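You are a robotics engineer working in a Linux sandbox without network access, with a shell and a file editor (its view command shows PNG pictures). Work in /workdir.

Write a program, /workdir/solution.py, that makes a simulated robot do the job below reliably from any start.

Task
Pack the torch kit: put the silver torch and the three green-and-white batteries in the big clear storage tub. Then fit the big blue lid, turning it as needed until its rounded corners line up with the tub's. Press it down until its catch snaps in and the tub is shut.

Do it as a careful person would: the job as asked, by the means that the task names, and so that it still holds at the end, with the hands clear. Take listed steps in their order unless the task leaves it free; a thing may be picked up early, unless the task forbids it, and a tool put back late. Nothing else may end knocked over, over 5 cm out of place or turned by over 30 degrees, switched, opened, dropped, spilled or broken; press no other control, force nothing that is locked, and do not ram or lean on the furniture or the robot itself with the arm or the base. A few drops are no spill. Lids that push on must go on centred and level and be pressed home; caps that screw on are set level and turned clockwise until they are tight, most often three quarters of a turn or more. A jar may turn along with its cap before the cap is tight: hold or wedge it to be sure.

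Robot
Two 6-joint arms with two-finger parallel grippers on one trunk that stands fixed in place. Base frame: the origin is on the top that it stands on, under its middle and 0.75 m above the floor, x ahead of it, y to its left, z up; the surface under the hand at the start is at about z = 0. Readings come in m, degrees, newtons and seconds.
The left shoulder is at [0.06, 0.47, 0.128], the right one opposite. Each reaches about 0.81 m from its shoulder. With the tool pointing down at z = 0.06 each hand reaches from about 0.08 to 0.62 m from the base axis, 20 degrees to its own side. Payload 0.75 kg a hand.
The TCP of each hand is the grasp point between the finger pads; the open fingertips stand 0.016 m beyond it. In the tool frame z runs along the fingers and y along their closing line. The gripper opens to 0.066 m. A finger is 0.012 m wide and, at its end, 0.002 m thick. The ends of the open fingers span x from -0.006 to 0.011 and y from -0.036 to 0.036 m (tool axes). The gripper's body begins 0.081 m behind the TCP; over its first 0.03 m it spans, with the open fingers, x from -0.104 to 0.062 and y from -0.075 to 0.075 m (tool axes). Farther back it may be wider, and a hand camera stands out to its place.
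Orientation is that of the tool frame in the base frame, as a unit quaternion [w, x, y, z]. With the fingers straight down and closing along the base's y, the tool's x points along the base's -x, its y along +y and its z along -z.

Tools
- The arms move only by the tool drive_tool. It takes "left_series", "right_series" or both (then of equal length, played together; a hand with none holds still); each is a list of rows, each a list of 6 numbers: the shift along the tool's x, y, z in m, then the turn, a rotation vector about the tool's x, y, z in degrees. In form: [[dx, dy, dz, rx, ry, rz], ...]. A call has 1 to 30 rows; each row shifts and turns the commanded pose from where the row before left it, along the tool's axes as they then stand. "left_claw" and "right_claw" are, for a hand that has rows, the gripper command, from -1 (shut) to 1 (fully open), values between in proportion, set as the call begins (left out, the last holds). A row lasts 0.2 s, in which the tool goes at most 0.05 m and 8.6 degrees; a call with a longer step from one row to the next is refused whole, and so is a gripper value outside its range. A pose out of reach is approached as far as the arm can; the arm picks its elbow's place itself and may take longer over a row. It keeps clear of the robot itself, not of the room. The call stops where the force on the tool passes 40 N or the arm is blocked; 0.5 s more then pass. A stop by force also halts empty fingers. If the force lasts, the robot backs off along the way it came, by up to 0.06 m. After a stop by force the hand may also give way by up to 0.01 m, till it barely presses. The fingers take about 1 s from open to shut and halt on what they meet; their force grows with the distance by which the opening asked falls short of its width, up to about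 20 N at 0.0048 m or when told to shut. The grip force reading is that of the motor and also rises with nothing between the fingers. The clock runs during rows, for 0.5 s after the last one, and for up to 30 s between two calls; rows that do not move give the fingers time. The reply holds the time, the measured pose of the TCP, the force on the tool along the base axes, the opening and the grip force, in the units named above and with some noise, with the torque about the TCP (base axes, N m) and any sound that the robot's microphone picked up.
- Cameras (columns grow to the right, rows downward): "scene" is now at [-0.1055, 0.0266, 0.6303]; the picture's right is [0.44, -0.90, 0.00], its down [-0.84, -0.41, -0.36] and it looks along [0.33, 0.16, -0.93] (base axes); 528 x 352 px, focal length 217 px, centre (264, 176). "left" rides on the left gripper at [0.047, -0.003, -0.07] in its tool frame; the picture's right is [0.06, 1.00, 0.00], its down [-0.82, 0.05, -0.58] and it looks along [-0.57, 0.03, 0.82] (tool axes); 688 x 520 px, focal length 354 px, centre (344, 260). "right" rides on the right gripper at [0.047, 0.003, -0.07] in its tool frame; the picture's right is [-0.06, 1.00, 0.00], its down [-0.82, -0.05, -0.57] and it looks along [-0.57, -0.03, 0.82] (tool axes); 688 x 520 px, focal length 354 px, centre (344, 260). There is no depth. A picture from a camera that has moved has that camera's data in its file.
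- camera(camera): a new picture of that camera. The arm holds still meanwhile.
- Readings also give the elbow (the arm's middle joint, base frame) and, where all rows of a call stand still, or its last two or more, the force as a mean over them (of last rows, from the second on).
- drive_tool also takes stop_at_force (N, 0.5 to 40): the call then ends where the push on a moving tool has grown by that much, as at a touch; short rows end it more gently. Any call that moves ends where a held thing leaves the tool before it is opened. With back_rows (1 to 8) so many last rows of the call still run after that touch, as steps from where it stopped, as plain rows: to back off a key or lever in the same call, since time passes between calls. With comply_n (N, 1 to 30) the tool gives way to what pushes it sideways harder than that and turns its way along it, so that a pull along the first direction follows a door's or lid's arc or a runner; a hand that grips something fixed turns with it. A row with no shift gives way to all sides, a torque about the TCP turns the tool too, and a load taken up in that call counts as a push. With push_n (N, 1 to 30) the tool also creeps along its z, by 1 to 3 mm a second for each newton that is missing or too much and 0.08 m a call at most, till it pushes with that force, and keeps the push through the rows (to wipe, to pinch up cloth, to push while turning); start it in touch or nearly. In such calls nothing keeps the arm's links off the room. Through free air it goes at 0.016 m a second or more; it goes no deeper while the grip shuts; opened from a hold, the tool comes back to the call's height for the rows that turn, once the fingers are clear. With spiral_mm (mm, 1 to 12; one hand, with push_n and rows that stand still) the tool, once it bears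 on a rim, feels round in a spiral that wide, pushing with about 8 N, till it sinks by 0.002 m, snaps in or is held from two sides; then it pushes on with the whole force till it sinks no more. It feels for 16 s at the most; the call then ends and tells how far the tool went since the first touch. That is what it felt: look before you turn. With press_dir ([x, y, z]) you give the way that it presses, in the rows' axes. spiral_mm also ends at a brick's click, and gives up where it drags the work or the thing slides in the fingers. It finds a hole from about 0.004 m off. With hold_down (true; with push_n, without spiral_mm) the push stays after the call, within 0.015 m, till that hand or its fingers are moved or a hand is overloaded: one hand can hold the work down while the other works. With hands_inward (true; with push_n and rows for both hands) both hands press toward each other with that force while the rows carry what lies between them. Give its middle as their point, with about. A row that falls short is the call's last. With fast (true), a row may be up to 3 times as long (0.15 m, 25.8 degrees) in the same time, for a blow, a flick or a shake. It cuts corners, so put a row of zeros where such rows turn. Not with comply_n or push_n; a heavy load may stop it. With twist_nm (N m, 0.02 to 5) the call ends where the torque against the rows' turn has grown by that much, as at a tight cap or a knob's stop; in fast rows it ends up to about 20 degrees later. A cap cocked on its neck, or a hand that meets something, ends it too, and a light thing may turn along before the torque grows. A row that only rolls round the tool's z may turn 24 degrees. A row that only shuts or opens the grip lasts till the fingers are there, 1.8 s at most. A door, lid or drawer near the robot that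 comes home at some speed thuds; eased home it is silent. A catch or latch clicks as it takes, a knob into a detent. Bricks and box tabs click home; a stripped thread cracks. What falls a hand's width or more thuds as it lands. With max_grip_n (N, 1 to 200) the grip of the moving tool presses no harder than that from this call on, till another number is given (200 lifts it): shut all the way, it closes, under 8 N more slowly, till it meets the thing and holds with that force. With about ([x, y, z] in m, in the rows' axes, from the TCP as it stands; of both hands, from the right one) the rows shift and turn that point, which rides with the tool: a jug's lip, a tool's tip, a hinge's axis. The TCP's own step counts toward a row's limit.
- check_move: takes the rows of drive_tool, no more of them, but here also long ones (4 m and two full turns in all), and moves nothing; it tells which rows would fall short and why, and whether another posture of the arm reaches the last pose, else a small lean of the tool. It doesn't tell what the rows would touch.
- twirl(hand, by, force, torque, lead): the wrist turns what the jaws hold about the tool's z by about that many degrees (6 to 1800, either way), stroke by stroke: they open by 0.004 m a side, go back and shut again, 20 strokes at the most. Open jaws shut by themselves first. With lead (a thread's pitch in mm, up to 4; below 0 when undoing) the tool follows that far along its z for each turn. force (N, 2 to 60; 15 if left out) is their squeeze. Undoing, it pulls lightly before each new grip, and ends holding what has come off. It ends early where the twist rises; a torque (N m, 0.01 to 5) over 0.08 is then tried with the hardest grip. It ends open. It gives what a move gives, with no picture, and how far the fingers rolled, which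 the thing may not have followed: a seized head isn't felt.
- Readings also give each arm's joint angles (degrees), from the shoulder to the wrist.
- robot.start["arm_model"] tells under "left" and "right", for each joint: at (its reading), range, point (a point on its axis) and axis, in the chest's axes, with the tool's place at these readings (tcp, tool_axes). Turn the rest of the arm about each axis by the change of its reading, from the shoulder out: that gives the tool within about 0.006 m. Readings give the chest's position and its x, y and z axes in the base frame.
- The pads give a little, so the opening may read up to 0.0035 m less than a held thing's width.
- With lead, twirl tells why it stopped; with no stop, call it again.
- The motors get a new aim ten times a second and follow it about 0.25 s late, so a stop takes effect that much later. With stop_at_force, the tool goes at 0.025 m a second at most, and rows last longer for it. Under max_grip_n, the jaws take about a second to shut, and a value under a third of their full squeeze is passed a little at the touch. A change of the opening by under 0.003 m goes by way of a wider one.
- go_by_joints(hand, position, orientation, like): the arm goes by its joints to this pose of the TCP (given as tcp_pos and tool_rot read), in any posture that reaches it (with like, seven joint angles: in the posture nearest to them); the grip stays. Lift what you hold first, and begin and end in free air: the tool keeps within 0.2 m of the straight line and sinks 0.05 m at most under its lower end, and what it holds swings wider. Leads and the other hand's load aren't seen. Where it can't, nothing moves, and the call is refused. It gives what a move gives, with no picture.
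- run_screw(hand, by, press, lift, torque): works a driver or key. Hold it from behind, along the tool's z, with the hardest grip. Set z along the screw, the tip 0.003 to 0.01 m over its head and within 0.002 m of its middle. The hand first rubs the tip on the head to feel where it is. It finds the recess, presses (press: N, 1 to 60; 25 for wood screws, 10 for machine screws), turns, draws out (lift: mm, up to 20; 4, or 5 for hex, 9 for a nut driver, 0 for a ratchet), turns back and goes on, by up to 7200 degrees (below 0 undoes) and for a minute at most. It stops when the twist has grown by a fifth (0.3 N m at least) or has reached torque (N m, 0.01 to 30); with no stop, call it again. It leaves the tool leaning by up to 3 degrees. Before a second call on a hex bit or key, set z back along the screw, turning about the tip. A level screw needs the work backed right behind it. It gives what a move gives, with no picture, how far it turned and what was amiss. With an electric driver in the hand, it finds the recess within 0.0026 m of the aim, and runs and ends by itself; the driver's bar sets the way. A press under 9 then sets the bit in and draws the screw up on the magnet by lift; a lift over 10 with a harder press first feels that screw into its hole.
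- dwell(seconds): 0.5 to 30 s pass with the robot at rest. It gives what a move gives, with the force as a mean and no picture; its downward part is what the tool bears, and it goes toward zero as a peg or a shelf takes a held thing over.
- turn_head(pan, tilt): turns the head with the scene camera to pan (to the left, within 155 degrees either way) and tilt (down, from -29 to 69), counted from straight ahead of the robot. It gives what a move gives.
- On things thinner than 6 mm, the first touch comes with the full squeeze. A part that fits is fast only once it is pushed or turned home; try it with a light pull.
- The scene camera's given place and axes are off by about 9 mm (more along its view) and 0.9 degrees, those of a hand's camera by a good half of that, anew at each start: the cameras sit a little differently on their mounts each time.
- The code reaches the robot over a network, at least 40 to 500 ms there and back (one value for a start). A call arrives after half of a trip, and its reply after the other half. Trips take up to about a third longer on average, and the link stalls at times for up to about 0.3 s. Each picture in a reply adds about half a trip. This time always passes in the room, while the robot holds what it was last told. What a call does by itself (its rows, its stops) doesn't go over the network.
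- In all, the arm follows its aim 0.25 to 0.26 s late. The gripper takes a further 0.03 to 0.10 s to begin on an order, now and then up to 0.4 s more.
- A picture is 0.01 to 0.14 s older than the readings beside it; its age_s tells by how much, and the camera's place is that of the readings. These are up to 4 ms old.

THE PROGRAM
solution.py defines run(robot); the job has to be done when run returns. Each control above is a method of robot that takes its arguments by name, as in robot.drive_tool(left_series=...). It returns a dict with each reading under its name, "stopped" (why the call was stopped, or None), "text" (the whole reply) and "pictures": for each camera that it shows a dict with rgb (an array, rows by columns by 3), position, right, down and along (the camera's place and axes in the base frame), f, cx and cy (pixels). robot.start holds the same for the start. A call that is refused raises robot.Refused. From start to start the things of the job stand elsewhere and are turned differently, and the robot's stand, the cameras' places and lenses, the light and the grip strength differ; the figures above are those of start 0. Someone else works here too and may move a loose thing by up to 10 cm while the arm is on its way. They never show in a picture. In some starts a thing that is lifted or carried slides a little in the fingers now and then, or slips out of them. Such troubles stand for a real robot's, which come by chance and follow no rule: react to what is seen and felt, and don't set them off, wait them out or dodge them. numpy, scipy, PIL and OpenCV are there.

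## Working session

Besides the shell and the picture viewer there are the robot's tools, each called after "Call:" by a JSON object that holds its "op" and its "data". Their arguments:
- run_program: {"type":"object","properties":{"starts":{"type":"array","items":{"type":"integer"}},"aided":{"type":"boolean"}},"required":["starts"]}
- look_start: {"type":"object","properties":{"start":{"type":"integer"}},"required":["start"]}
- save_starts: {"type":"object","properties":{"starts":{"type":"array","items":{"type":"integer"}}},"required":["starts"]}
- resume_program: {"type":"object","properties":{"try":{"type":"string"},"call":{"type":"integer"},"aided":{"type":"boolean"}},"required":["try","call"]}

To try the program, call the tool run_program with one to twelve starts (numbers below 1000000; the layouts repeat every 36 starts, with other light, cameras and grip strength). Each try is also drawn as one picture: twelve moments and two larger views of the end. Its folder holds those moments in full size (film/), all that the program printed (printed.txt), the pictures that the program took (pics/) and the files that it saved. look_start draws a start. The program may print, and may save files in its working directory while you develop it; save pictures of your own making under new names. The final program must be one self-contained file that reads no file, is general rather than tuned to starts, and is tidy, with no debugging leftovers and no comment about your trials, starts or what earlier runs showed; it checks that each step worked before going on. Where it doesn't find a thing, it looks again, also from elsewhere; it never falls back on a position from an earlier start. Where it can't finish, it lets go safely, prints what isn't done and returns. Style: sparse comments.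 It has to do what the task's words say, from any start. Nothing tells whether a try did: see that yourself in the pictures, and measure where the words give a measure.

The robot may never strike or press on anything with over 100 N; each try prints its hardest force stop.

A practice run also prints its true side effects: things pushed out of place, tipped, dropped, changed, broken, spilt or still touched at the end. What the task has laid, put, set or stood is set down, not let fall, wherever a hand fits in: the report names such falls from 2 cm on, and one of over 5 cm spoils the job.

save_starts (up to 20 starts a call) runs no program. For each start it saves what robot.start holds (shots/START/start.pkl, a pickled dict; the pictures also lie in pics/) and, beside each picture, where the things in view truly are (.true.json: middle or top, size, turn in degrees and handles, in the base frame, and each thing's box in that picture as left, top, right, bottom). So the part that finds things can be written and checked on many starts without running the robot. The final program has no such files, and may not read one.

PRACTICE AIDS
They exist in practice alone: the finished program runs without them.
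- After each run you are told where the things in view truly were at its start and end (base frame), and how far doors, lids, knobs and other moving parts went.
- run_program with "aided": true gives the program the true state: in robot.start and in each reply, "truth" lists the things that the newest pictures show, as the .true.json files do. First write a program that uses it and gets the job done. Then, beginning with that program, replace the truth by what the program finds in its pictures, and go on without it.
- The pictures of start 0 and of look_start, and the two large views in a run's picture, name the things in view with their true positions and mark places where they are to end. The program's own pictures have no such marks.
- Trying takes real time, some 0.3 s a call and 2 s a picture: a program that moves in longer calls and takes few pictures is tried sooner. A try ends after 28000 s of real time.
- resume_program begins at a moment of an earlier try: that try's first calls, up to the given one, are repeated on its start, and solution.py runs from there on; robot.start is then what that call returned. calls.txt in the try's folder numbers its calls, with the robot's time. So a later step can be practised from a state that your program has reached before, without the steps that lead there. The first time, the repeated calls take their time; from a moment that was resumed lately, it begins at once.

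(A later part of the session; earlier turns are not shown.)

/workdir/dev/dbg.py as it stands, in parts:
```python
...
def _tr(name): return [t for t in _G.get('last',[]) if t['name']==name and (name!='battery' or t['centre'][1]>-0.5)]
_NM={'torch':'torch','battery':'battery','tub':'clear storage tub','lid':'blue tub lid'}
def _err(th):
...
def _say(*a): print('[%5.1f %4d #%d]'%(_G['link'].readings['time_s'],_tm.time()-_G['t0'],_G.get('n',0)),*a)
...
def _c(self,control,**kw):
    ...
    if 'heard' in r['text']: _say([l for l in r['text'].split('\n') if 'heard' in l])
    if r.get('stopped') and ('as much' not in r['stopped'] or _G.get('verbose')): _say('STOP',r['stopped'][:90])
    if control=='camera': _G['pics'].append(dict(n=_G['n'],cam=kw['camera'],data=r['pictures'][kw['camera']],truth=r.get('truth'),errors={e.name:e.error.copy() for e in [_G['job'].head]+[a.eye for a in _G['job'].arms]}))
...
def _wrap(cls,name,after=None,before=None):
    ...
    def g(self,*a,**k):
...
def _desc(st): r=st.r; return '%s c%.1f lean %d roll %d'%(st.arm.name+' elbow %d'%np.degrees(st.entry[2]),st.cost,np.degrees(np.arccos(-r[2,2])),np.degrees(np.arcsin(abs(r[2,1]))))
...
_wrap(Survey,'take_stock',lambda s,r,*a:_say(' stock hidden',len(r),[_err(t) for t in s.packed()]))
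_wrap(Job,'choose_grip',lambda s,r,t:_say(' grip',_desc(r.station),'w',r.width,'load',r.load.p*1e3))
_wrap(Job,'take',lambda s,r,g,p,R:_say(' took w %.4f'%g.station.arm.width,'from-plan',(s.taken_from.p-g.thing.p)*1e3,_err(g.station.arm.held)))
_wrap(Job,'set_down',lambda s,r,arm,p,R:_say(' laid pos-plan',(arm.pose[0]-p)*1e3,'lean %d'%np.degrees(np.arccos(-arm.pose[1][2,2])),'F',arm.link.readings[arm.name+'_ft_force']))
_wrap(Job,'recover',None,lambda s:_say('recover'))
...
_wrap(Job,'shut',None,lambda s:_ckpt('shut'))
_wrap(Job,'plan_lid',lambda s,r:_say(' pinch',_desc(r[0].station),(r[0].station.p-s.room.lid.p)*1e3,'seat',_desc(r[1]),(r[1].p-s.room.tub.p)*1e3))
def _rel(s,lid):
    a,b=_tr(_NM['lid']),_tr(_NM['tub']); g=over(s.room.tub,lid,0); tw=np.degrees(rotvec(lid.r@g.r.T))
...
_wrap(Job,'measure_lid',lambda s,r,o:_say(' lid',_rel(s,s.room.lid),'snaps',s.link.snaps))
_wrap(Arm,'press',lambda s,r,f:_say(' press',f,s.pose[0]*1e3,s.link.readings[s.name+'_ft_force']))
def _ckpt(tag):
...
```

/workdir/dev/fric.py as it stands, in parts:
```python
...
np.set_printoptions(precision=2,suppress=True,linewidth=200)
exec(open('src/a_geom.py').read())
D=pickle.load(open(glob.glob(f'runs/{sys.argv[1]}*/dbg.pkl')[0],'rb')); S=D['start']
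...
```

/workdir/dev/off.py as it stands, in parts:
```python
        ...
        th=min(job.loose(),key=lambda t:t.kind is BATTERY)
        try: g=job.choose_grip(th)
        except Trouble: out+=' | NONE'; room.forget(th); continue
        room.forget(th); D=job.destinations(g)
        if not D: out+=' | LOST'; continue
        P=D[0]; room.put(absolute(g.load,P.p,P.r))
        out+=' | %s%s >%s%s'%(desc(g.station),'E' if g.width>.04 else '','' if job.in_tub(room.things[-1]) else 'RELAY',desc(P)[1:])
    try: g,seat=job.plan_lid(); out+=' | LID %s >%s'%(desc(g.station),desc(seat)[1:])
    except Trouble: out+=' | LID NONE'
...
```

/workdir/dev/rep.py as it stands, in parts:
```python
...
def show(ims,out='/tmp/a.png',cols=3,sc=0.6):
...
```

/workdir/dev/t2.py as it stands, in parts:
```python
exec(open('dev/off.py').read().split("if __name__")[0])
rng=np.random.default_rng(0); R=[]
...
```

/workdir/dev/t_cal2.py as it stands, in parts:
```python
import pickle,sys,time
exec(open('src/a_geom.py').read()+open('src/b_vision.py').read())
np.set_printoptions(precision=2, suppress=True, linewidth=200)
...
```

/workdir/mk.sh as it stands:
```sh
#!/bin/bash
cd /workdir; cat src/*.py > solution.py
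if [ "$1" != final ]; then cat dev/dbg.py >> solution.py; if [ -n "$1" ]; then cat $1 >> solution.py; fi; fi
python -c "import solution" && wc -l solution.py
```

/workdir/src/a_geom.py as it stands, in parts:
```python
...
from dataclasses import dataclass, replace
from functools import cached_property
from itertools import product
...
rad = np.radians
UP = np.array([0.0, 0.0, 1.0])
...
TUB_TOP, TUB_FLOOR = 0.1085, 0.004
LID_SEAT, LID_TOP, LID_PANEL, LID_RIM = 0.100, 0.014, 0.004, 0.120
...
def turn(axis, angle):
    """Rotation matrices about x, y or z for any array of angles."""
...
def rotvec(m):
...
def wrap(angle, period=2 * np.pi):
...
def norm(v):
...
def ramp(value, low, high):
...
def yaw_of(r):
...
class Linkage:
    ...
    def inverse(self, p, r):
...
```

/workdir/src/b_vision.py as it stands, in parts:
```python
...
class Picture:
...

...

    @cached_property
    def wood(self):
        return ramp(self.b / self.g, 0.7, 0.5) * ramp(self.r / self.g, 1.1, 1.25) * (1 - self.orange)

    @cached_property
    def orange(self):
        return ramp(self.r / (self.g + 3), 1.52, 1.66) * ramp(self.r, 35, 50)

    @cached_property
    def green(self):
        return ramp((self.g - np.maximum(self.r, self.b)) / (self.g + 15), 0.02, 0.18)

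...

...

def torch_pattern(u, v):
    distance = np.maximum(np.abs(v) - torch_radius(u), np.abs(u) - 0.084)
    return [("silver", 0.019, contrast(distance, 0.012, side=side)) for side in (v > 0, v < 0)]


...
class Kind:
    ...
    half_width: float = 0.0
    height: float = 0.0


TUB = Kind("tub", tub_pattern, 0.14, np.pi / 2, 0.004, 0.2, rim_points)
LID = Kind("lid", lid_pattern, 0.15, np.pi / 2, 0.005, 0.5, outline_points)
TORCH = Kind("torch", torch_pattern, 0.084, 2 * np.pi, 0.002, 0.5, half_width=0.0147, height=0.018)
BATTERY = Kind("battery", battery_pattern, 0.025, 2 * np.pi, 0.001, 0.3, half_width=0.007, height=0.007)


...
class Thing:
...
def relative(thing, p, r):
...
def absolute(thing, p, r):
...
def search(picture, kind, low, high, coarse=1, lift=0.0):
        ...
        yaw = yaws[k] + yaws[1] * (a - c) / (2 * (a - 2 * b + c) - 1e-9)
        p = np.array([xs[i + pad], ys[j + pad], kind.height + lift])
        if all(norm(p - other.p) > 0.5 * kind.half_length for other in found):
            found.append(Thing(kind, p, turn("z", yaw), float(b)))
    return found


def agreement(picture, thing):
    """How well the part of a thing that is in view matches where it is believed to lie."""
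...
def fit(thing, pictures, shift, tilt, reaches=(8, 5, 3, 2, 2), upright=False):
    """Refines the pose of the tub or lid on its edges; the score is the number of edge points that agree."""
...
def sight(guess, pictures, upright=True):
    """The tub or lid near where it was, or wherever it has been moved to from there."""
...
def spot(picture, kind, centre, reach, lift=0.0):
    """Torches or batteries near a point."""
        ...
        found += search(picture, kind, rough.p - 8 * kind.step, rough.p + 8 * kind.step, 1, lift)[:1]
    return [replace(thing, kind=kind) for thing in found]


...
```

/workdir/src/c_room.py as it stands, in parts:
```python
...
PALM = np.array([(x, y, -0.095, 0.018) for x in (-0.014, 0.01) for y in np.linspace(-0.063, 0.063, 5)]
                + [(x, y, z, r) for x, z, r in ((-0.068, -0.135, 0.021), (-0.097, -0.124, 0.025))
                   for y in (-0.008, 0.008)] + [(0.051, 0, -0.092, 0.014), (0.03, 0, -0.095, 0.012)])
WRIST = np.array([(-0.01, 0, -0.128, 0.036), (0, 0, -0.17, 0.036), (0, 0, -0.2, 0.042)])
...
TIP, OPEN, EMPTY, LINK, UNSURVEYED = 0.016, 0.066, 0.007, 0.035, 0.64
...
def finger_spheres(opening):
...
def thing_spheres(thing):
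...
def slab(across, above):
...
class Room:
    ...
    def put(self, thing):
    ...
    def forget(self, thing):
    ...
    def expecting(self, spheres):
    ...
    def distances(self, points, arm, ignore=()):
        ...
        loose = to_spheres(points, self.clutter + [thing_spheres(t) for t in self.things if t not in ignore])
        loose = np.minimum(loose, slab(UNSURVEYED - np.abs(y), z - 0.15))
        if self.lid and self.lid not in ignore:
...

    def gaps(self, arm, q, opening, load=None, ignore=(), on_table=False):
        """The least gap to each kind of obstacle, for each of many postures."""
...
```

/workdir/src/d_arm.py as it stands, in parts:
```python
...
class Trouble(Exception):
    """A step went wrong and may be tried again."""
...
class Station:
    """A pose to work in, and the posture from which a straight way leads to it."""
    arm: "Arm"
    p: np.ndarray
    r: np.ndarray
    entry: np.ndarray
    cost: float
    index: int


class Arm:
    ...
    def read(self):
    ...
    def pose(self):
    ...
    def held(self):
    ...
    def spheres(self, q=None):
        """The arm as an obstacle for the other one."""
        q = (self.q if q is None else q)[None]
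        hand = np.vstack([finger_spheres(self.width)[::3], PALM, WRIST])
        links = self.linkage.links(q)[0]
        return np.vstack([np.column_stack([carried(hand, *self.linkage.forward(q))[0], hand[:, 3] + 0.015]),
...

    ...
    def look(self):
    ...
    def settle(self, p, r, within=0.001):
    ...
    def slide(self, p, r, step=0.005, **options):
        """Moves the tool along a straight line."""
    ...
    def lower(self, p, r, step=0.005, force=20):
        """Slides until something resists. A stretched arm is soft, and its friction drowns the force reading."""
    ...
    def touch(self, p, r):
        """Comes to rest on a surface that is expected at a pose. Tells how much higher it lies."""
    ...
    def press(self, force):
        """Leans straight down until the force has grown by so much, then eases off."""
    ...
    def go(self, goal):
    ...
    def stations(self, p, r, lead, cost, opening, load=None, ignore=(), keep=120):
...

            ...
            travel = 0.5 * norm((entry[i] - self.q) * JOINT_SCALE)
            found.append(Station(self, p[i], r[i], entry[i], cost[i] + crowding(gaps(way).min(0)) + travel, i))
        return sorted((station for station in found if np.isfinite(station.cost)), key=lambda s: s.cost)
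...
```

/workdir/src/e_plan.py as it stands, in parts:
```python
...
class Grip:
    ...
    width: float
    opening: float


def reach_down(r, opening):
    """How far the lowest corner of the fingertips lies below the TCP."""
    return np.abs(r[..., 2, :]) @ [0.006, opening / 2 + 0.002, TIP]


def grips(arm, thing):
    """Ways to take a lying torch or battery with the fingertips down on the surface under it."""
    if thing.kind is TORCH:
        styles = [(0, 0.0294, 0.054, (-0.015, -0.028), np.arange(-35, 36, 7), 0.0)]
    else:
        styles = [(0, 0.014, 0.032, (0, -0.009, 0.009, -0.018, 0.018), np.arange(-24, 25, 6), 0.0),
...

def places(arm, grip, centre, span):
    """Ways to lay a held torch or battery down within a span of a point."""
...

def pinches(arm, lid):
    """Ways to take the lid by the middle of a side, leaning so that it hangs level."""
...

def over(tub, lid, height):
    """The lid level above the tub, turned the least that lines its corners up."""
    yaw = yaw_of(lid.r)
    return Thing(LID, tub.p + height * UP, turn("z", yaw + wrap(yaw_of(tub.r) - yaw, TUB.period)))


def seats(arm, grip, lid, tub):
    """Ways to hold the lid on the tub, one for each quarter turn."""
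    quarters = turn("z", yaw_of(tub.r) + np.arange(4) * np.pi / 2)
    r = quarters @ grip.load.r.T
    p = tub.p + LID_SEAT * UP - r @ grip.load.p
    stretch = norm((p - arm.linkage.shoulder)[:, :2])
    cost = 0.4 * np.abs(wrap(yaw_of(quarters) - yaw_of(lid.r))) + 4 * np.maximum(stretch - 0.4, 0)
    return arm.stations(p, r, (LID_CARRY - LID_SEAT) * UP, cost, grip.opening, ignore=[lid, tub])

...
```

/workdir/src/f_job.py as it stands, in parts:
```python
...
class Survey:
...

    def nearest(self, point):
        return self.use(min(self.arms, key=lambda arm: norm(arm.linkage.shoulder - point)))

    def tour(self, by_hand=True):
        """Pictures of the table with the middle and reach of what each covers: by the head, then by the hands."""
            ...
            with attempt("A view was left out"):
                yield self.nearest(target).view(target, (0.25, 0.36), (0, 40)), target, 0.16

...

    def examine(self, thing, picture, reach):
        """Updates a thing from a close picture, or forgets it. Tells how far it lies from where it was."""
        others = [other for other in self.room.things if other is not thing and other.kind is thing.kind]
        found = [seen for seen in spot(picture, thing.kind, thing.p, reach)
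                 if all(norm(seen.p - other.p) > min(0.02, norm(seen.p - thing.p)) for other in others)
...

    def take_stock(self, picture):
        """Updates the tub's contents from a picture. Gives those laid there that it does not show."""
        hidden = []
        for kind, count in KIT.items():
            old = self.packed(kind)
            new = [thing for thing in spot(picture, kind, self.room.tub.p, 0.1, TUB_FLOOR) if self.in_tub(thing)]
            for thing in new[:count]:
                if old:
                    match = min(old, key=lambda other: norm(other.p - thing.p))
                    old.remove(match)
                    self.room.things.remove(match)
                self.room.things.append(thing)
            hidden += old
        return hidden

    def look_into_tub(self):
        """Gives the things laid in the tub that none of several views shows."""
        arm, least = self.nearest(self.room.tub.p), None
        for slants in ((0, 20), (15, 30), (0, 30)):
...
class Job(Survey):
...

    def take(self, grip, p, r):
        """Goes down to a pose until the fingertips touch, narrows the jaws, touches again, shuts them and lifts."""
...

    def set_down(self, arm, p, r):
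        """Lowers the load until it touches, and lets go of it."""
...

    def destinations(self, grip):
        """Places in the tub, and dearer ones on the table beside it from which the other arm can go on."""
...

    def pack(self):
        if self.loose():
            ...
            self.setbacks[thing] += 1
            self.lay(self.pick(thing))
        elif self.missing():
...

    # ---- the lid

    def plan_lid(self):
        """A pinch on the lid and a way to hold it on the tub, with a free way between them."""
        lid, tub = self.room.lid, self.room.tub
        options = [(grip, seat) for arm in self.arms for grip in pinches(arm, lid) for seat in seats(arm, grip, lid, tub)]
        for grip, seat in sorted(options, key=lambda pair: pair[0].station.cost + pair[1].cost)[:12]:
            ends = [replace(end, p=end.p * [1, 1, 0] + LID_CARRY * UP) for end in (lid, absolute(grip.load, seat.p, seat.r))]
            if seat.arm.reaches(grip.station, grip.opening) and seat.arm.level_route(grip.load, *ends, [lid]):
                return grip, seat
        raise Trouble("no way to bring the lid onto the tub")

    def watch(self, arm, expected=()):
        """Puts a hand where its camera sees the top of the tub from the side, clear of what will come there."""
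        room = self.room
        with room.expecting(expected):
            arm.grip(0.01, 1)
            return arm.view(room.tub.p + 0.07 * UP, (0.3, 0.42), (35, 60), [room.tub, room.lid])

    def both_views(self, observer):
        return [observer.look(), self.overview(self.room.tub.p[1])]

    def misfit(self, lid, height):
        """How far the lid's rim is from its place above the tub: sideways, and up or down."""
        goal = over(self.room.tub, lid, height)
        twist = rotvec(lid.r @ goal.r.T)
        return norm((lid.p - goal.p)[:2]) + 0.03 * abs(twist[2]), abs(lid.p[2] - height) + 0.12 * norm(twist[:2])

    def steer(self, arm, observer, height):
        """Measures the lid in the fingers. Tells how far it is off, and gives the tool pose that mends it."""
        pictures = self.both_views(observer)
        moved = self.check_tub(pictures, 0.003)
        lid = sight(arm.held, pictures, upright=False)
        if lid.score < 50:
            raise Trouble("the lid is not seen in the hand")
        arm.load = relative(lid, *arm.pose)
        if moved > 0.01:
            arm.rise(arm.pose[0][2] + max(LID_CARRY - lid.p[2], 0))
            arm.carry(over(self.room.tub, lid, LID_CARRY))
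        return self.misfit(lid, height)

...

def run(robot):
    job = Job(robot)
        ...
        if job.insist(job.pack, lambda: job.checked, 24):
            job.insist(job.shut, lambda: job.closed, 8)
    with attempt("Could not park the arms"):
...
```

```bash
cd /workdir && python - <<'EOF'
def sub(f,a,b,cnt=1):
    s=open(f).read(); assert a in s,(f,a[:60]); open(f,'w').write(s.replace(a,b,cnt))
f='src/d_arm.py'
sub(f,'''    """A pose to work in, and the posture from which a straight way leads to it."""
    arm: "Arm"
    p: np.ndarray
    r: np.ndarray
    entry: np.ndarray
    cost: float
    index: int
''','''    """A pose to work in, and the straight way down to it."""
    arm: "Arm"
    p: np.ndarray
    r: np.ndarray
    lead: np.ndarray
    cost: float

    @property
    def entry(self):
        return self.arm.linkage.inverse(self.p + self.lead, self.r)

    def above(self, height):
        return self.p + self.lead * height / self.lead[2], self.r
''')
sub(f,"found.append(Station(self, p[i], r[i], entry[i], cost[i] + crowding(gaps(way).min(0)) + travel, i))","found.append(Station(self, p[i], r[i], lead[i], cost[i] + crowding(gaps(way).min(0)) + travel))")
sub('src/c_room.py',"slab(UNSURVEYED - np.abs(y), z - 0.15))","slab(UNSURVEYED - np.abs(y) + np.maximum(z - 0.04, 0), z - 0.15))")
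s=open('src/e_plan.py').read()
a=s.index('def places('); b=s.index('def pinches')
s=s[:a]+'''def places(grip, centre, span, lift, toward=None):
    """Ways to lay a held torch or battery down within a span of a point, or as near to another arm as may be."""
    arm, load, count = grip.station.arm, grip.load, 12000
    tilt = rad(35) * (load.kind is BATTERY and grip.width < 0.03)
    x, y, yaw, tilt, spin = arm.rng.uniform(-1, 1, (5, count)) * [[span], [span], [np.pi], [tilt], [rad(60)]]
    tilt[::2] = 0
    r = turn("z", yaw) @ turn("y", tilt) @ turn("x", spin) @ load.r.T
    sag = load.kind.height + load.kind.half_length * np.abs(np.sin(tilt))
    height = np.maximum(sag, reach_down(r, grip.width) + r[:, 2] @ load.p)
    p = centre + np.column_stack([x, y, height]) - r @ load.p
    cost = 2 * (1 + r[:, 2, 2]) + 3 * r[:, 2, 1] ** 2 + 120 * (height - load.kind.height)
    if toward:
        way = (p - toward.linkage.shoulder)[:, :2]
        cost += 2 + 15 * np.maximum(norm(way) - 0.48, 0) + np.sin(yaw - np.arctan2(way[:, 1], way[:, 0])) ** 2
    lead = lift * (UP - arm.rng.uniform(0, 1, (count, 1)) * r[..., 2] * [1, 1, 0])
    return arm.stations(p, r, lead, cost, min(grip.width + 0.012, OPEN), load, [grip.thing], keep=60)


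'''+s[b:]
s=s.replace('''    opening: float

''','''    opening: float

    def following(self, thing):
        """The same grip on the thing where it is now seen."""
        twist = turn("z", wrap(yaw_of(thing.r) - yaw_of(self.seen.r), min(thing.kind.period, np.pi)))
        station = replace(self.station, p=thing.p + twist @ (self.station.p - self.seen.p), r=twist @ self.station.r)
        return replace(self, station=station, thing=thing)

    @property
    def seen(self):
        return absolute(self.load, self.station.p, self.station.r)

''',1)
open('src/e_plan.py','w').write(s)

f='src/b_vision.py'
sub(f,'''    @cached_property
    def ridge(self):
        size = 2 * round(self.f / 90) + 1
        return ramp(cv2.morphologyEx(self.b, cv2.MORPH_TOPHAT, np.ones((size, size), np.uint8)), 3, 25)
''','''    @cached_property
    def ridge(self):
        return ramp(self.brighter(2 * round(self.f / 90) + 1), 3, 25)

    @cached_property
    def gleam(self):
        return ramp(self.brighter(int(self.f / 6)), 5, 50)

    def brighter(self, size):
        return cv2.morphologyEx(self.b, cv2.MORPH_TOPHAT, np.ones((size, size), np.uint8))
''')
sub(f,'''def torch_pattern(u, v):''','''def torch_pattern(u, v, feature="silver"):''')
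sub(f,'''[("silver", 0.019,''','''[(feature, 0.019,''')
sub(f,'''    height: float = 0.0

''','''    height: float = 0.0
    mark: float = 0.0

''')
sub(f,'''half_width=0.007, height=0.007)
''','''half_width=0.007, height=0.007, mark=0.0135)
SEEN_IN_TUB = {TORCH: replace(TORCH, pattern=partial(torch_pattern, feature="gleam"), least_score=0.28),
               BATTERY: replace(BATTERY, least_score=0.4)}
''')
sub('src/a_geom.py','import cached_property','import cached_property, partial')
sub(f,'''        p = np.array([xs[i + pad], ys[j + pad], kind.height + lift])
        if all(norm(p - other.p) > 0.5 * kind.half_length for other in found):
            found.append(Thing(kind, p, turn("z", yaw), float(b)))
    return found
''','''        found.append(Thing(kind, np.array([xs[i + pad], ys[j + pad], kind.height + lift]), turn("z", yaw), float(b)))
    return distinct(found)


def distinct(things):
    """Drops the weaker of two finds whose middles or marks coincide."""
    kept = []
    for thing in sorted(things, key=lambda thing: -thing.score):
        if all(norm(thing.p - other.p + u * (thing.r - other.r)[:, 0]) > 0.45 * thing.kind.half_length
               for other in kept for u in (0, thing.kind.mark)):
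            kept.append(thing)
    return kept
''')
sub(f,"    return [replace(thing, kind=kind) for thing in found]","    return distinct(found)")

f='src/f_job.py'
s=open(f).read()
def between(a,b,new):
    global s
    i=s.index(a); j=s.index(b,i); s=s[:i]+new+s[j:]
between('    def take_stock(','    def look_into_tub','''    def take_stock(self, picture):
        """Updates the tub's contents from a picture. Gives those laid there that it does not show."""
        hidden = []
        for kind, count in KIT.items():
            laid = self.packed(kind)
            found = spot(picture, SEEN_IN_TUB[kind], self.room.tub.p, 0.09, TUB_FLOOR)
            for seen in [replace(seen, kind=kind) for seen in found if self.in_tub(seen)][:count]:
                match = min(laid, key=lambda thing: norm(thing.p - seen.p), default=None)
                laid = [thing for thing in laid if thing is not match]
                if not match or norm(match.p - seen.p) > 0.35 * kind.half_length:
                    self.room.forget(match)
                    self.room.put(seen)
            hidden += laid
        return hidden

''')
between('    def take(self','    def set_down','''    def take(self, grip):
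        """Goes down until the fingertips touch, narrows the jaws, touches again, shuts them and lifts."""
        station, arm = grip.station, grip.station.arm
        arm.lower(*station.above(0.02))
        arm.settle(*station.above(0.018), 0.004)
        arm.lower(*station.above(0.005), 0.003)
        for opening in (min(grip.width + 0.007, OPEN), 0.0):
            if arm.touch(station.p, station.r) > 0.008:
                raise Trouble("the fingers came down on something")
            arm.grip(opening)
        if not -0.005 < arm.width - grip.width < 0.004:
            raise Trouble(f"the fingers missed the {grip.load.kind.name}")
        arm.load = grip.load
        self.taken_from = arm.held
        self.room.forget(grip.thing)
        arm.slide(*station.above(0.05), 0.007)

''')
between('    def destinations(','    def pack(','''    def destination(self, grip):
        """A place in the tub, or else one on the table from which the other arm can go on."""
        room, thing = self.room, grip.thing
        other = self.other(grip.station.arm)
        found = places(grip, room.tub.p + TUB_FLOOR * UP, 0.014 if thing.kind is TORCH else 0.066, 0.135)[:1]
        if not (found and found[0].cost < 2.5) and other is self.closest(room.tub.p) \\
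                and norm((thing.p - other.linkage.shoulder)[:2]) > 0.58:
            between = np.array([0.17, room.tub.p[1] + 0.14 * np.sign(thing.p[1] - room.tub.p[1]), 0])
            found += [place for place in places(grip, between, 0.08, 0.06, other)
                      if not self.in_tub(place) and norm((place.p - other.linkage.shoulder)[:2]) < 0.57][:1]
        return min(found, key=lambda place: place.cost, default=None)

    def plan_move(self, thing):
        """The grip on a thing and the place for it that are the easiest together."""
        options = sorted((grip for arm in self.arms for grip in grips(arm, thing)), key=lambda g: g.station.cost)
        best, least, tried = None, np.inf, set()
        for grip in options:
            station = grip.station
            key = station.arm, grip.width, *np.round(grip.load.r[:, 0], 1)
            if best and (len(tried) >= 8 or least < station.cost + 1):
                break
            if key not in tried and station.arm.reaches(station, grip.opening):
                tried.add(key)
                place = self.destination(grip)
                if place and station.cost + place.cost < least:
                    best, least = (grip, place), station.cost + place.cost
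        if best is None:
            raise Trouble(f"no way to move the {thing.kind.name}")
        return best

    def stow(self, thing):
        arm = self.use(self.closest(thing.p))
        arm.grip(OPEN, 1)
        distances = (0.28, 0.36) if thing.kind is TORCH else (0.17, 0.28)
        self.examine(thing, arm.view(thing.p, distances, (0, 40), [thing]))
        grip, place = self.plan_move(thing)
        arm = self.use(grip.station.arm)
        arm.grip(grip.opening, 3)
        arm.go(grip.station.entry)
        picture = arm.look()
        if agreement(picture, thing) < 0.3 if thing.kind is TORCH else self.examine(thing, picture) > 0.008:
            raise Trouble(f"the {thing.kind.name} has moved")
        self.take(grip.following(thing))
        arm.rise(0.16)
        self.lay(grip, place)

    def lay(self, grip, place):
        arm = place.arm
        for _ in range(4):
            arm.go(place.entry)
            if self.check_tub([arm.look(), self.overview(self.room.tub.p[1])], 0.005):
                place = self.destination(grip)
                if not place:
                    raise Trouble(f"no place for the {grip.thing.kind.name}")
                continue
            for height in (0.08, 0.02):
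                if height < place.lead[2] and arm.lower(*place.above(height)) > 0.015:
                    raise Trouble("something is in the way")
            self.set_down(arm, place.p, place.r)
            arm.slide(place.p + place.lead, place.r, 0.01)
            return
        raise Trouble("the tub does not stay in place")

''')
s=s.replace("self.lay(self.pick(thing))","self.stow(thing)")
s=s.replace("def examine(self, thing, picture, reach):","def examine(self, thing, picture):").replace("spot(picture, thing.kind, thing.p, reach)","spot(picture, thing.kind, thing.p, 0.12)")
between('    def nearest(','    def tour','''    def closest(self, point):
        return min(self.arms, key=lambda arm: norm(arm.linkage.shoulder - point))

    def other(self, arm):
        return self.arms[arm is self.arms[0]]

''')
s=s.replace("self.nearest(target)","self.use(self.closest(target))").replace("self.nearest(self.room.tub.p)","self.use(self.closest(self.room.tub.p))")
open(f,'w').write(s)
s=open('dev/off.py').read()
s=s.replace("try: g=job.choose_grip(th)","try: g,P=job.plan_move(th)").replace("""room.forget(th); D=job.destinations(g)
        if not D: out+=' | LOST'; continue
        P=D[0]; room""","room.forget(th); room")
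open('dev/off.py','w').write(s)
EOF
export OMP_NUM_THREADS=1; (timeout 500 python dev/off.py 6 3 10 33 2 > /tmp/o1.txt 2>&1 &  timeout 500 python dev/off.py 34 32 22 27 7 > /tmp/o2.txt 2>&1; wait); cat /tmp/o1.txt /tmp/o2.txt
```

```text
 6 | l c0.3 e101 l21 r 0 > c1.8 e53 l23 r11 | l c0.3 e116 l 0 r 0 > c2.3 e52 l25 r24 | l c0.2 e115 l 0 r 0 > c2.7 e55 l33 r22 | l c0.3 e112 l14 r 0 >RELAY c2.9 e96 l14 r 1 | l c0.6 e91 l 7 r 0 > c3.2 e53 l28 r14 | LID r c0.6 e150 l35 r 8 > c0.3 e113 l35 r 8 30s
 3 | l c0.3 e108 l21 r 0 >RELAY c2.6 e93 l21 r 3 | l c0.9 e112 l35 r 7 > c1.6 e53 l35 r 3 | l c0.5 e99 l13 r12 > c2.9 e33 l15 r13 | l c0.3 e90 l15 r 6 >RELAY c2.6 e91 l14 r 4 | l c0.2 e127 l14 r 0 >RELAY c2.9 e85 l15 r 6 | l c0.7 e111 l30 r12 > c3.1 e31 l30 r11 | l c0.4 e86 l14 r 0 > c4.4 e43 l30 r27 | LID r c0.2 e147 l35 r 8 > c0.2 e119 l35 r 8 33s
10 | l c0.9 e107 l29 r21 > c2.4 e45 l27 r18 | l c0.3 e112 l15 r 6 >RELAY c2.6 e90 l14 r 3 | l c0.3 e96 l 7 r 0 >RELAY c2.9 e60 l 7 r 3 | l c0.6 e91 l30 r12 >RELAY c2.7 e98 l28 r 1 | l c0.5 e82 l 7 r 0 > c2.8 e62 l38 r 2 | r c0.4 e80 l 9 r 6 > c0.6 e72 l11 r 9 | l c0.8 e114 l43 r12 > c4.0 e52 l35 r 9 | LID r c0.2 e147 l35 r 8 > c0.2 e119 l35 r 8 31s
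33 | l c0.5 e92 l19 r14 > c4.1 e34 l25 r21 | l c0.3 e108 l14 r 0 >RELAY c2.5 e88 l14 r 1 | l c0.4 e101 l21 r 6 >RELAY c2.6 e85 l21 r 0 | l c0.3 e118 l14 r 0 >RELAY c2.8 e64 l14 r 0 | l c0.5 e90 l15 r 6 > c4.8 e43 l42 r 7 | l c0.5 e99 l27 r 0 > c4.8 e51 l37 r 8 | r c0.4 e84 l 9 r 6 > c0.6 e83 l 9 r 1 | LID r c0.2 e145 l35 r 8 > c0.2 e122 l35 r 8 29s
 2 | l c0.2 e123 l 7 r 0 > c0.5 e72 l 7 r 2 | l c0.2 e127 l 9 r 6 > c0.4 e61 l10 r 7 | l c0.4 e117 l18 r12 > c0.4 e62 l14 r 3 | l c0.8 e125 l19 r18 > c2.3 e62 l16 r15 | LID r c0.2 e145 l35 r 8 > c0.6 e83 l35 r 8 7s
34 | l c0.4 e93 l21 r 0 > c6.7 e28 l22 r 8 | l c0.3 e107 l 7 r 0 >RELAY c2.4 e74 l 7 r 3 | l c0.5 e98 l18 r12 >RELAY c2.5 e86 l15 r 6 | l c0.3 e129 l14 r 0 >RELAY c2.6 e74 l14 r 1 | r c0.4 e69 l 6 r 6 > c0.4 e83 l 8 r 8 | r c0.5 e66 l11 r12 > c1.7 e84 l12 r12 | r c1.0 e61 l24 r24 > c3.4 e79 l11 r 9 | LID r c0.2 e142 l35 r 8 > c0.2 e125 l35 r 8 34s
32 | l c0.7 e103 l31 r14 > c1.5 e55 l31 r14 | l c0.6 e107 l30 r12 > c1.9 e54 l32 r17 | l c0.3 e101 l 0 r 0 > c2.8 e52 l30 r27 | l c0.3 e126 l 9 r 6 >RELAY c2.7 e85 l12 r 9 | l c0.7 e95 l22 r18 > c4.4 e49 l18 r13 | LID r c0.2 e148 l35 r 8 > c0.3 e116 l35 r 8 30s
22 | l c0.4 e108 l15 r 7 > c1.6 e57 l23 r18 | l c0.3 e115 l14 r 0 > c2.2 e53 l28 r24 | l c0.3 e116 l21 r 0 >RELAY c3.1 e104 l21 r 2 | l c0.3 e138 l15 r 6 > c3.2 e63 l39 r 7 | l c0.8 e98 l18 r12 > c2.5 e48 l17 r11 | LID r c0.7 e146 l29 r 8 > c0.3 e112 l29 r 8 28s
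27 | l c0.3 e97 l21 r 0 > c1.6 e59 l26 r16 | l c0.3 e105 l14 r 0 > c1.9 e47 l20 r15 | l c0.2 e124 l 7 r 0 > c2.4 e52 l27 r26 | l c0.2 e121 l 7 r 0 >RELAY c3.1 e93 l 7 r 2 | l c0.4 e95 l 9 r 6 > c3.3 e50 l10 r 8 | LID r c0.7 e145 l29 r 8 > c0.2 e108 l29 r 8 24s
 7 | l c0.5 e134 l25 r14 > c0.5 e84 l21 r 0 | l c0.4 e124 l24 r12 > c0.6 e68 l22 r 7 | l c0.2 e135 l14 r 0 > c0.8 e89 l20 r10 | l c0.4 e129 l15 r 6 > c0.9 e84 l 9 r 4 | LID l c0.4 e63 l35 r 8 > c0.3 e121 l35 r 8 5s
```

```bash
cd /workdir && python - <<'EOF'
def sub(f,a,b,cnt=1):
    s=open(f).read(); assert a in s,(f,a[:60]); open(f,'w').write(s.replace(a,b,cnt))
sub('src/e_plan.py','cost += 2 + 15 *','cost += 3 + 15 *')
s=open('src/e_plan.py').read()
a=s.index('def over('); b=s.index('def seats')
s=s[:a]+'''def over(tub, lid, height):
    """The lid squarely above the tub, turned the least that lines its corners up."""
    quarters = np.round(yaw_of(tub.r.T @ lid.r) / LID.period)
    return Thing(LID, tub.p + height * tub.r[:, 2], tub.r @ turn("z", quarters * LID.period))


def misfit(tub, lid, height):
    """How far the lid's rim is from its place above the tub: sideways, and up or down."""
    off = relative(lid, over(tub, lid, height).p, over(tub, lid, height).r)
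    twist = rotvec(off.r)
    return norm(off.p[:2]) + 0.03 * abs(twist[2]), abs(off.p[2]) + 0.12 * norm(twist[:2])


'''+s[b:]
open('src/e_plan.py','w').write(s)
sub('src/d_arm.py','''        hand = np.vstack([finger_spheres(self.width)[::3], PALM, WRIST])
''','''        hand = np.vstack([finger_spheres(self.width)[::3], PALM, WRIST] + [thing_spheres(t) for t in [self.load] if t])
''')
f='src/f_job.py'
s=open(f).read()
def between(a,b,new):
    global s
    i=s.index(a); j=s.index(b,i); s=s[:i]+new+s[j:]
between('''        best, least, tried = None''','''        if best is None''','''        best, least, tried = None, np.inf, {arm: set() for arm in self.arms}
        for grip in options:
            station, arm = grip.station, grip.station.arm
            key = grip.width, *np.round(grip.load.r[:, 0], 1)
            if least < station.cost + 1:
                break
            if len(tried[arm]) < (5 if best else 20) and key not in tried[arm] and arm.reaches(station, grip.opening):
                tried[arm].add(key)
                place = self.destination(grip)
                if place and station.cost + place.cost < least:
                    best, least = (grip, place), station.cost + place.cost
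''')
s=s.replace("found[0].cost < 2.5","found[0].cost < 3.5")
between('    # ---- the lid','def run(','''    # ---- the lid

    def plan_lid(self, candidates):
        """A pinch on the lid and a way to hold it on the tub, with a free way between them."""
        options = [(grip, seat) for grip in candidates for seat in seats(grip, self.room.tub)]
        for grip, seat in sorted(options, key=lambda pair: pair[0].station.cost + pair[1].cost)[:12]:
            ends = [replace(end, p=end.p * [1, 1, 0] + LID_CARRY * UP)
                    for end in (grip.thing, absolute(grip.load, seat.p, seat.r))]
            if seat.arm.level_route(grip.load, *ends, [grip.thing]) \\
                    and (seat.arm.load or seat.arm.reaches(grip.station, grip.opening)):
                return grip, seat
        raise Trouble("no way to bring the lid onto the tub")

    def watch(self, arm, expected=()):
        """Puts a hand where its camera sees the top of the tub from the side, clear of what will come there."""
        room = self.room
        arm.grip(0.01, 1)
        with room.expecting(expected):
            return arm.view(room.tub.p + 0.07 * UP, (0.3, 0.42), (35, 60), [room.tub, room.lid])

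    def fetch_lid(self):
        """Pinches the lid and carries it over the tub, with the other hand looking on. Gives the arm that holds it."""
        room = self.room
        grip, seat = self.plan_lid([grip for arm in self.arms for grip in pinches(arm, room.lid)])
        arm, observer = seat.arm, self.other(seat.arm)
        arm.rest()
        self.watch(observer, [arm.spheres(q) for q in (seat.entry, grip.station.entry)])
        arm.grip(grip.opening, 3)
        arm.go(grip.station.entry)
        room.lid = sight(room.lid, [arm.look(), self.overview(room.lid.p[1])], room.lid.p[2] < 0.005)
        if room.lid.score < 50 or norm(grip.following(room.lid).station.p - grip.station.p) > 0.012:
            raise Trouble("the lid has moved")
        self.take(grip.following(room.lid))
        self.link.snaps = 0
        for _ in range(3):
            arm.slide(arm.pose[0] + (LID_CARRY - arm.held.p[2]) * UP, arm.pose[1], 0.008)
            arm.carry(absolute(grip.load, *seat.above(LID_CARRY - LID_SEAT)))
            if self.check_tub([observer.look(), self.overview(room.tub.p[1])], 0.004) < 0.02:
                return arm
            seat = self.plan_lid([replace(grip, thing=arm.held)])[1]
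            self.watch(observer, [arm.spheres(seat.entry)])
        raise Trouble("the tub does not stay in place")

    def steer(self, arm, height, tolerance, tub):
        """Brings the lid to a height above the tub as the other hand sees both. Gives the tub as last seen."""
        for _ in range(6):
            arm.settle(*arm.holding(over(tub, arm.held, height)), tolerance / 2)
            picture = self.other(arm).look()
            if height > 0.125:
                self.check_tub([picture], 0.005)
                tub = fit(self.room.tub, [picture], 0.005, rad(1), (5, 3, 2, 2))
            lid = sight(arm.held, [picture], upright=False)
            if lid.score < 30:
                raise Trouble("the lid is not seen in the hand")
            arm.load = relative(lid, *arm.pose)
            aside, askew = misfit(tub, lid, height)
            if aside < tolerance and askew < tolerance + 0.002:
                break
        return tub

    def fit_lid(self):
        arm, tub = self.fetch_lid(), self.room.tub
        for height, tolerance in ((LID_CARRY, 0.02), (0.13, 0.004), (0.113, 0.0013)):
            tub = self.steer(arm, height, tolerance, tub)
        arm.settle(*arm.holding(over(tub, arm.held, 0.108)), 0.001)
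        self.set_down(arm, *arm.holding(over(tub, arm.held, LID_SEAT)))
        arm.slide(arm.pose[0] + 0.05 * UP, arm.pose[1], 0.008)
        self.room.lid = sight(self.room.lid, [self.other(arm).look()], upright=False)

    def press_lid(self):
        room = self.room
        middle = room.lid.p + LID_PANEL * UP
        stations = [station for arm in self.arms for station in presses(arm, room.lid, room.tub, middle)]
        if not stations:
            raise Trouble("no way to press on the lid")
        station = min(stations, key=lambda station: station.cost)
        arm = self.use(station.arm)
        arm.grip(0.002, 3)
        arm.go(station.entry)
        arm.lower(*station.above(0.006))
        arm.touch(station.p, station.r)
        for force in (22, 32):
            arm.press(force)
            if self.link.snaps:
                break
        arm.slide(*station.above(0.05), 0.008)
        room.lid = sight(room.lid, [self.watch(arm)], upright=False)

    def shut(self):
        room = self.room
        if not self.link.snaps:
            self.fit_lid()
        if misfit(room.tub, room.lid, LID_SEAT)[0] < 0.012 or self.link.snaps:
            self.press_lid()
            self.closed = self.link.snaps > 0 and misfit(room.tub, room.lid, LID_SEAT)[1] < 0.007


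''')
s=s.replace("""            job.insist(job.shut""","""            job.link.snaps = 0
            job.insist(job.shut""")
open(f,'w').write(s)
sub('src/e_plan.py','''def seats(arm, grip, lid, tub):
    """Ways to hold the lid on the tub, one for each quarter turn."""
''','''def seats(grip, tub):
    """Ways to hold the lid on the tub, one for each quarter turn."""
    arm, lid = grip.station.arm, grip.thing
''')
f='dev/dbg.py'
s=open(f).read()
between("_wrap(Job,'choose_grip'","_wrap(Job,'set_down'","""_wrap(Job,'plan_move',lambda s,r,t:_say(' grip',_desc(r[0].station),'w',r[0].width,'place',_desc(r[1]),r[1].p*1e3))
_wrap(Job,'take',lambda s,r,g:_say(' took w %.4f'%g.station.arm.width,'from-plan',(s.taken_from.p-g.thing.p)*1e3,_err(g.station.arm.held)))
""")
s=s.replace("lambda s,r:_say(' pinch',_desc(r[0].station),(r[0].station.p-s.room.lid.p)*1e3","lambda s,r,c:_say(' pinch',_desc(r[0].station),(r[0].station.p-r[0].thing.p)*1e3")
between("def _rel(","_wrap(Arm,'press'","""_mf=misfit
def misfit(tub,lid,h):
    a,b=_tr(_NM['lid']),_tr(_NM['tub']); g=over(tub,lid,0); tw=np.degrees(rotvec(lid.r@g.r.T)); r=_mf(tub,lid,h)
    out='seen %s tw %s sc %d/%d'%((lid.p-g.p)*1e3,tw,lid.score,tub.score)
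    if a and b: out+=' TRUE %s yaw %.0f tilt %s'%((np.array(a[0]['centre'])-[*b[0]['centre'][:2],0.007])*1e3,wrap(a[0]['yaw']-b[0]['yaw'],90),a[0]['tilt'])
    _say(' misfit',h,np.array(r)*1e3,out); return r
""")
s=s.replace("_say('STOP',r['stopped'][:90])","_say('STOP',r['stopped'][:200])")
open(f,'w').write(s)
s=open('dev/off.py').read().replace("job.plan_lid()","job.plan_lid([g for a in job.arms for g in pinches(a,room.lid)])"); open('dev/off.py','w').write(s)
EOF
./mk.sh; timeout 500 python dev/off.py 34 3
```

```text
1663 solution.py
34 | r c0.8 e58 l15 r 7 > c0.4 e94 l14 r 3 | r c0.5 e60 l21 r 0 > c0.4 e91 l21 r 0 | r c0.9 e63 l32 r18 > c0.9 e91 l28 r 5 | r c1.6 e55 l41 r24 > c1.9 e79 l35 r 1 | LID r c0.2 e142 l35 r 8 > c0.2 e125 l35 r 8 18s
 3 | r c1.6 e48 l22 r21 > c0.4 e83 l 8 r 3 | r c0.8 e60 l21 r 6 > c0.4 e87 l21 r 5 | l c0.3 e111 l 9 r 6 >RELAY c3.7 e82 l 7 r 2 | l c0.2 e123 l 7 r 0 > c3.5 e37 l30 r24 | r c0.8 e68 l 7 r 0 > c1.0 e74 l11 r 8 | LID r c0.2 e147 l35 r 8 > c0.2 e119 l35 r 8 21s
```

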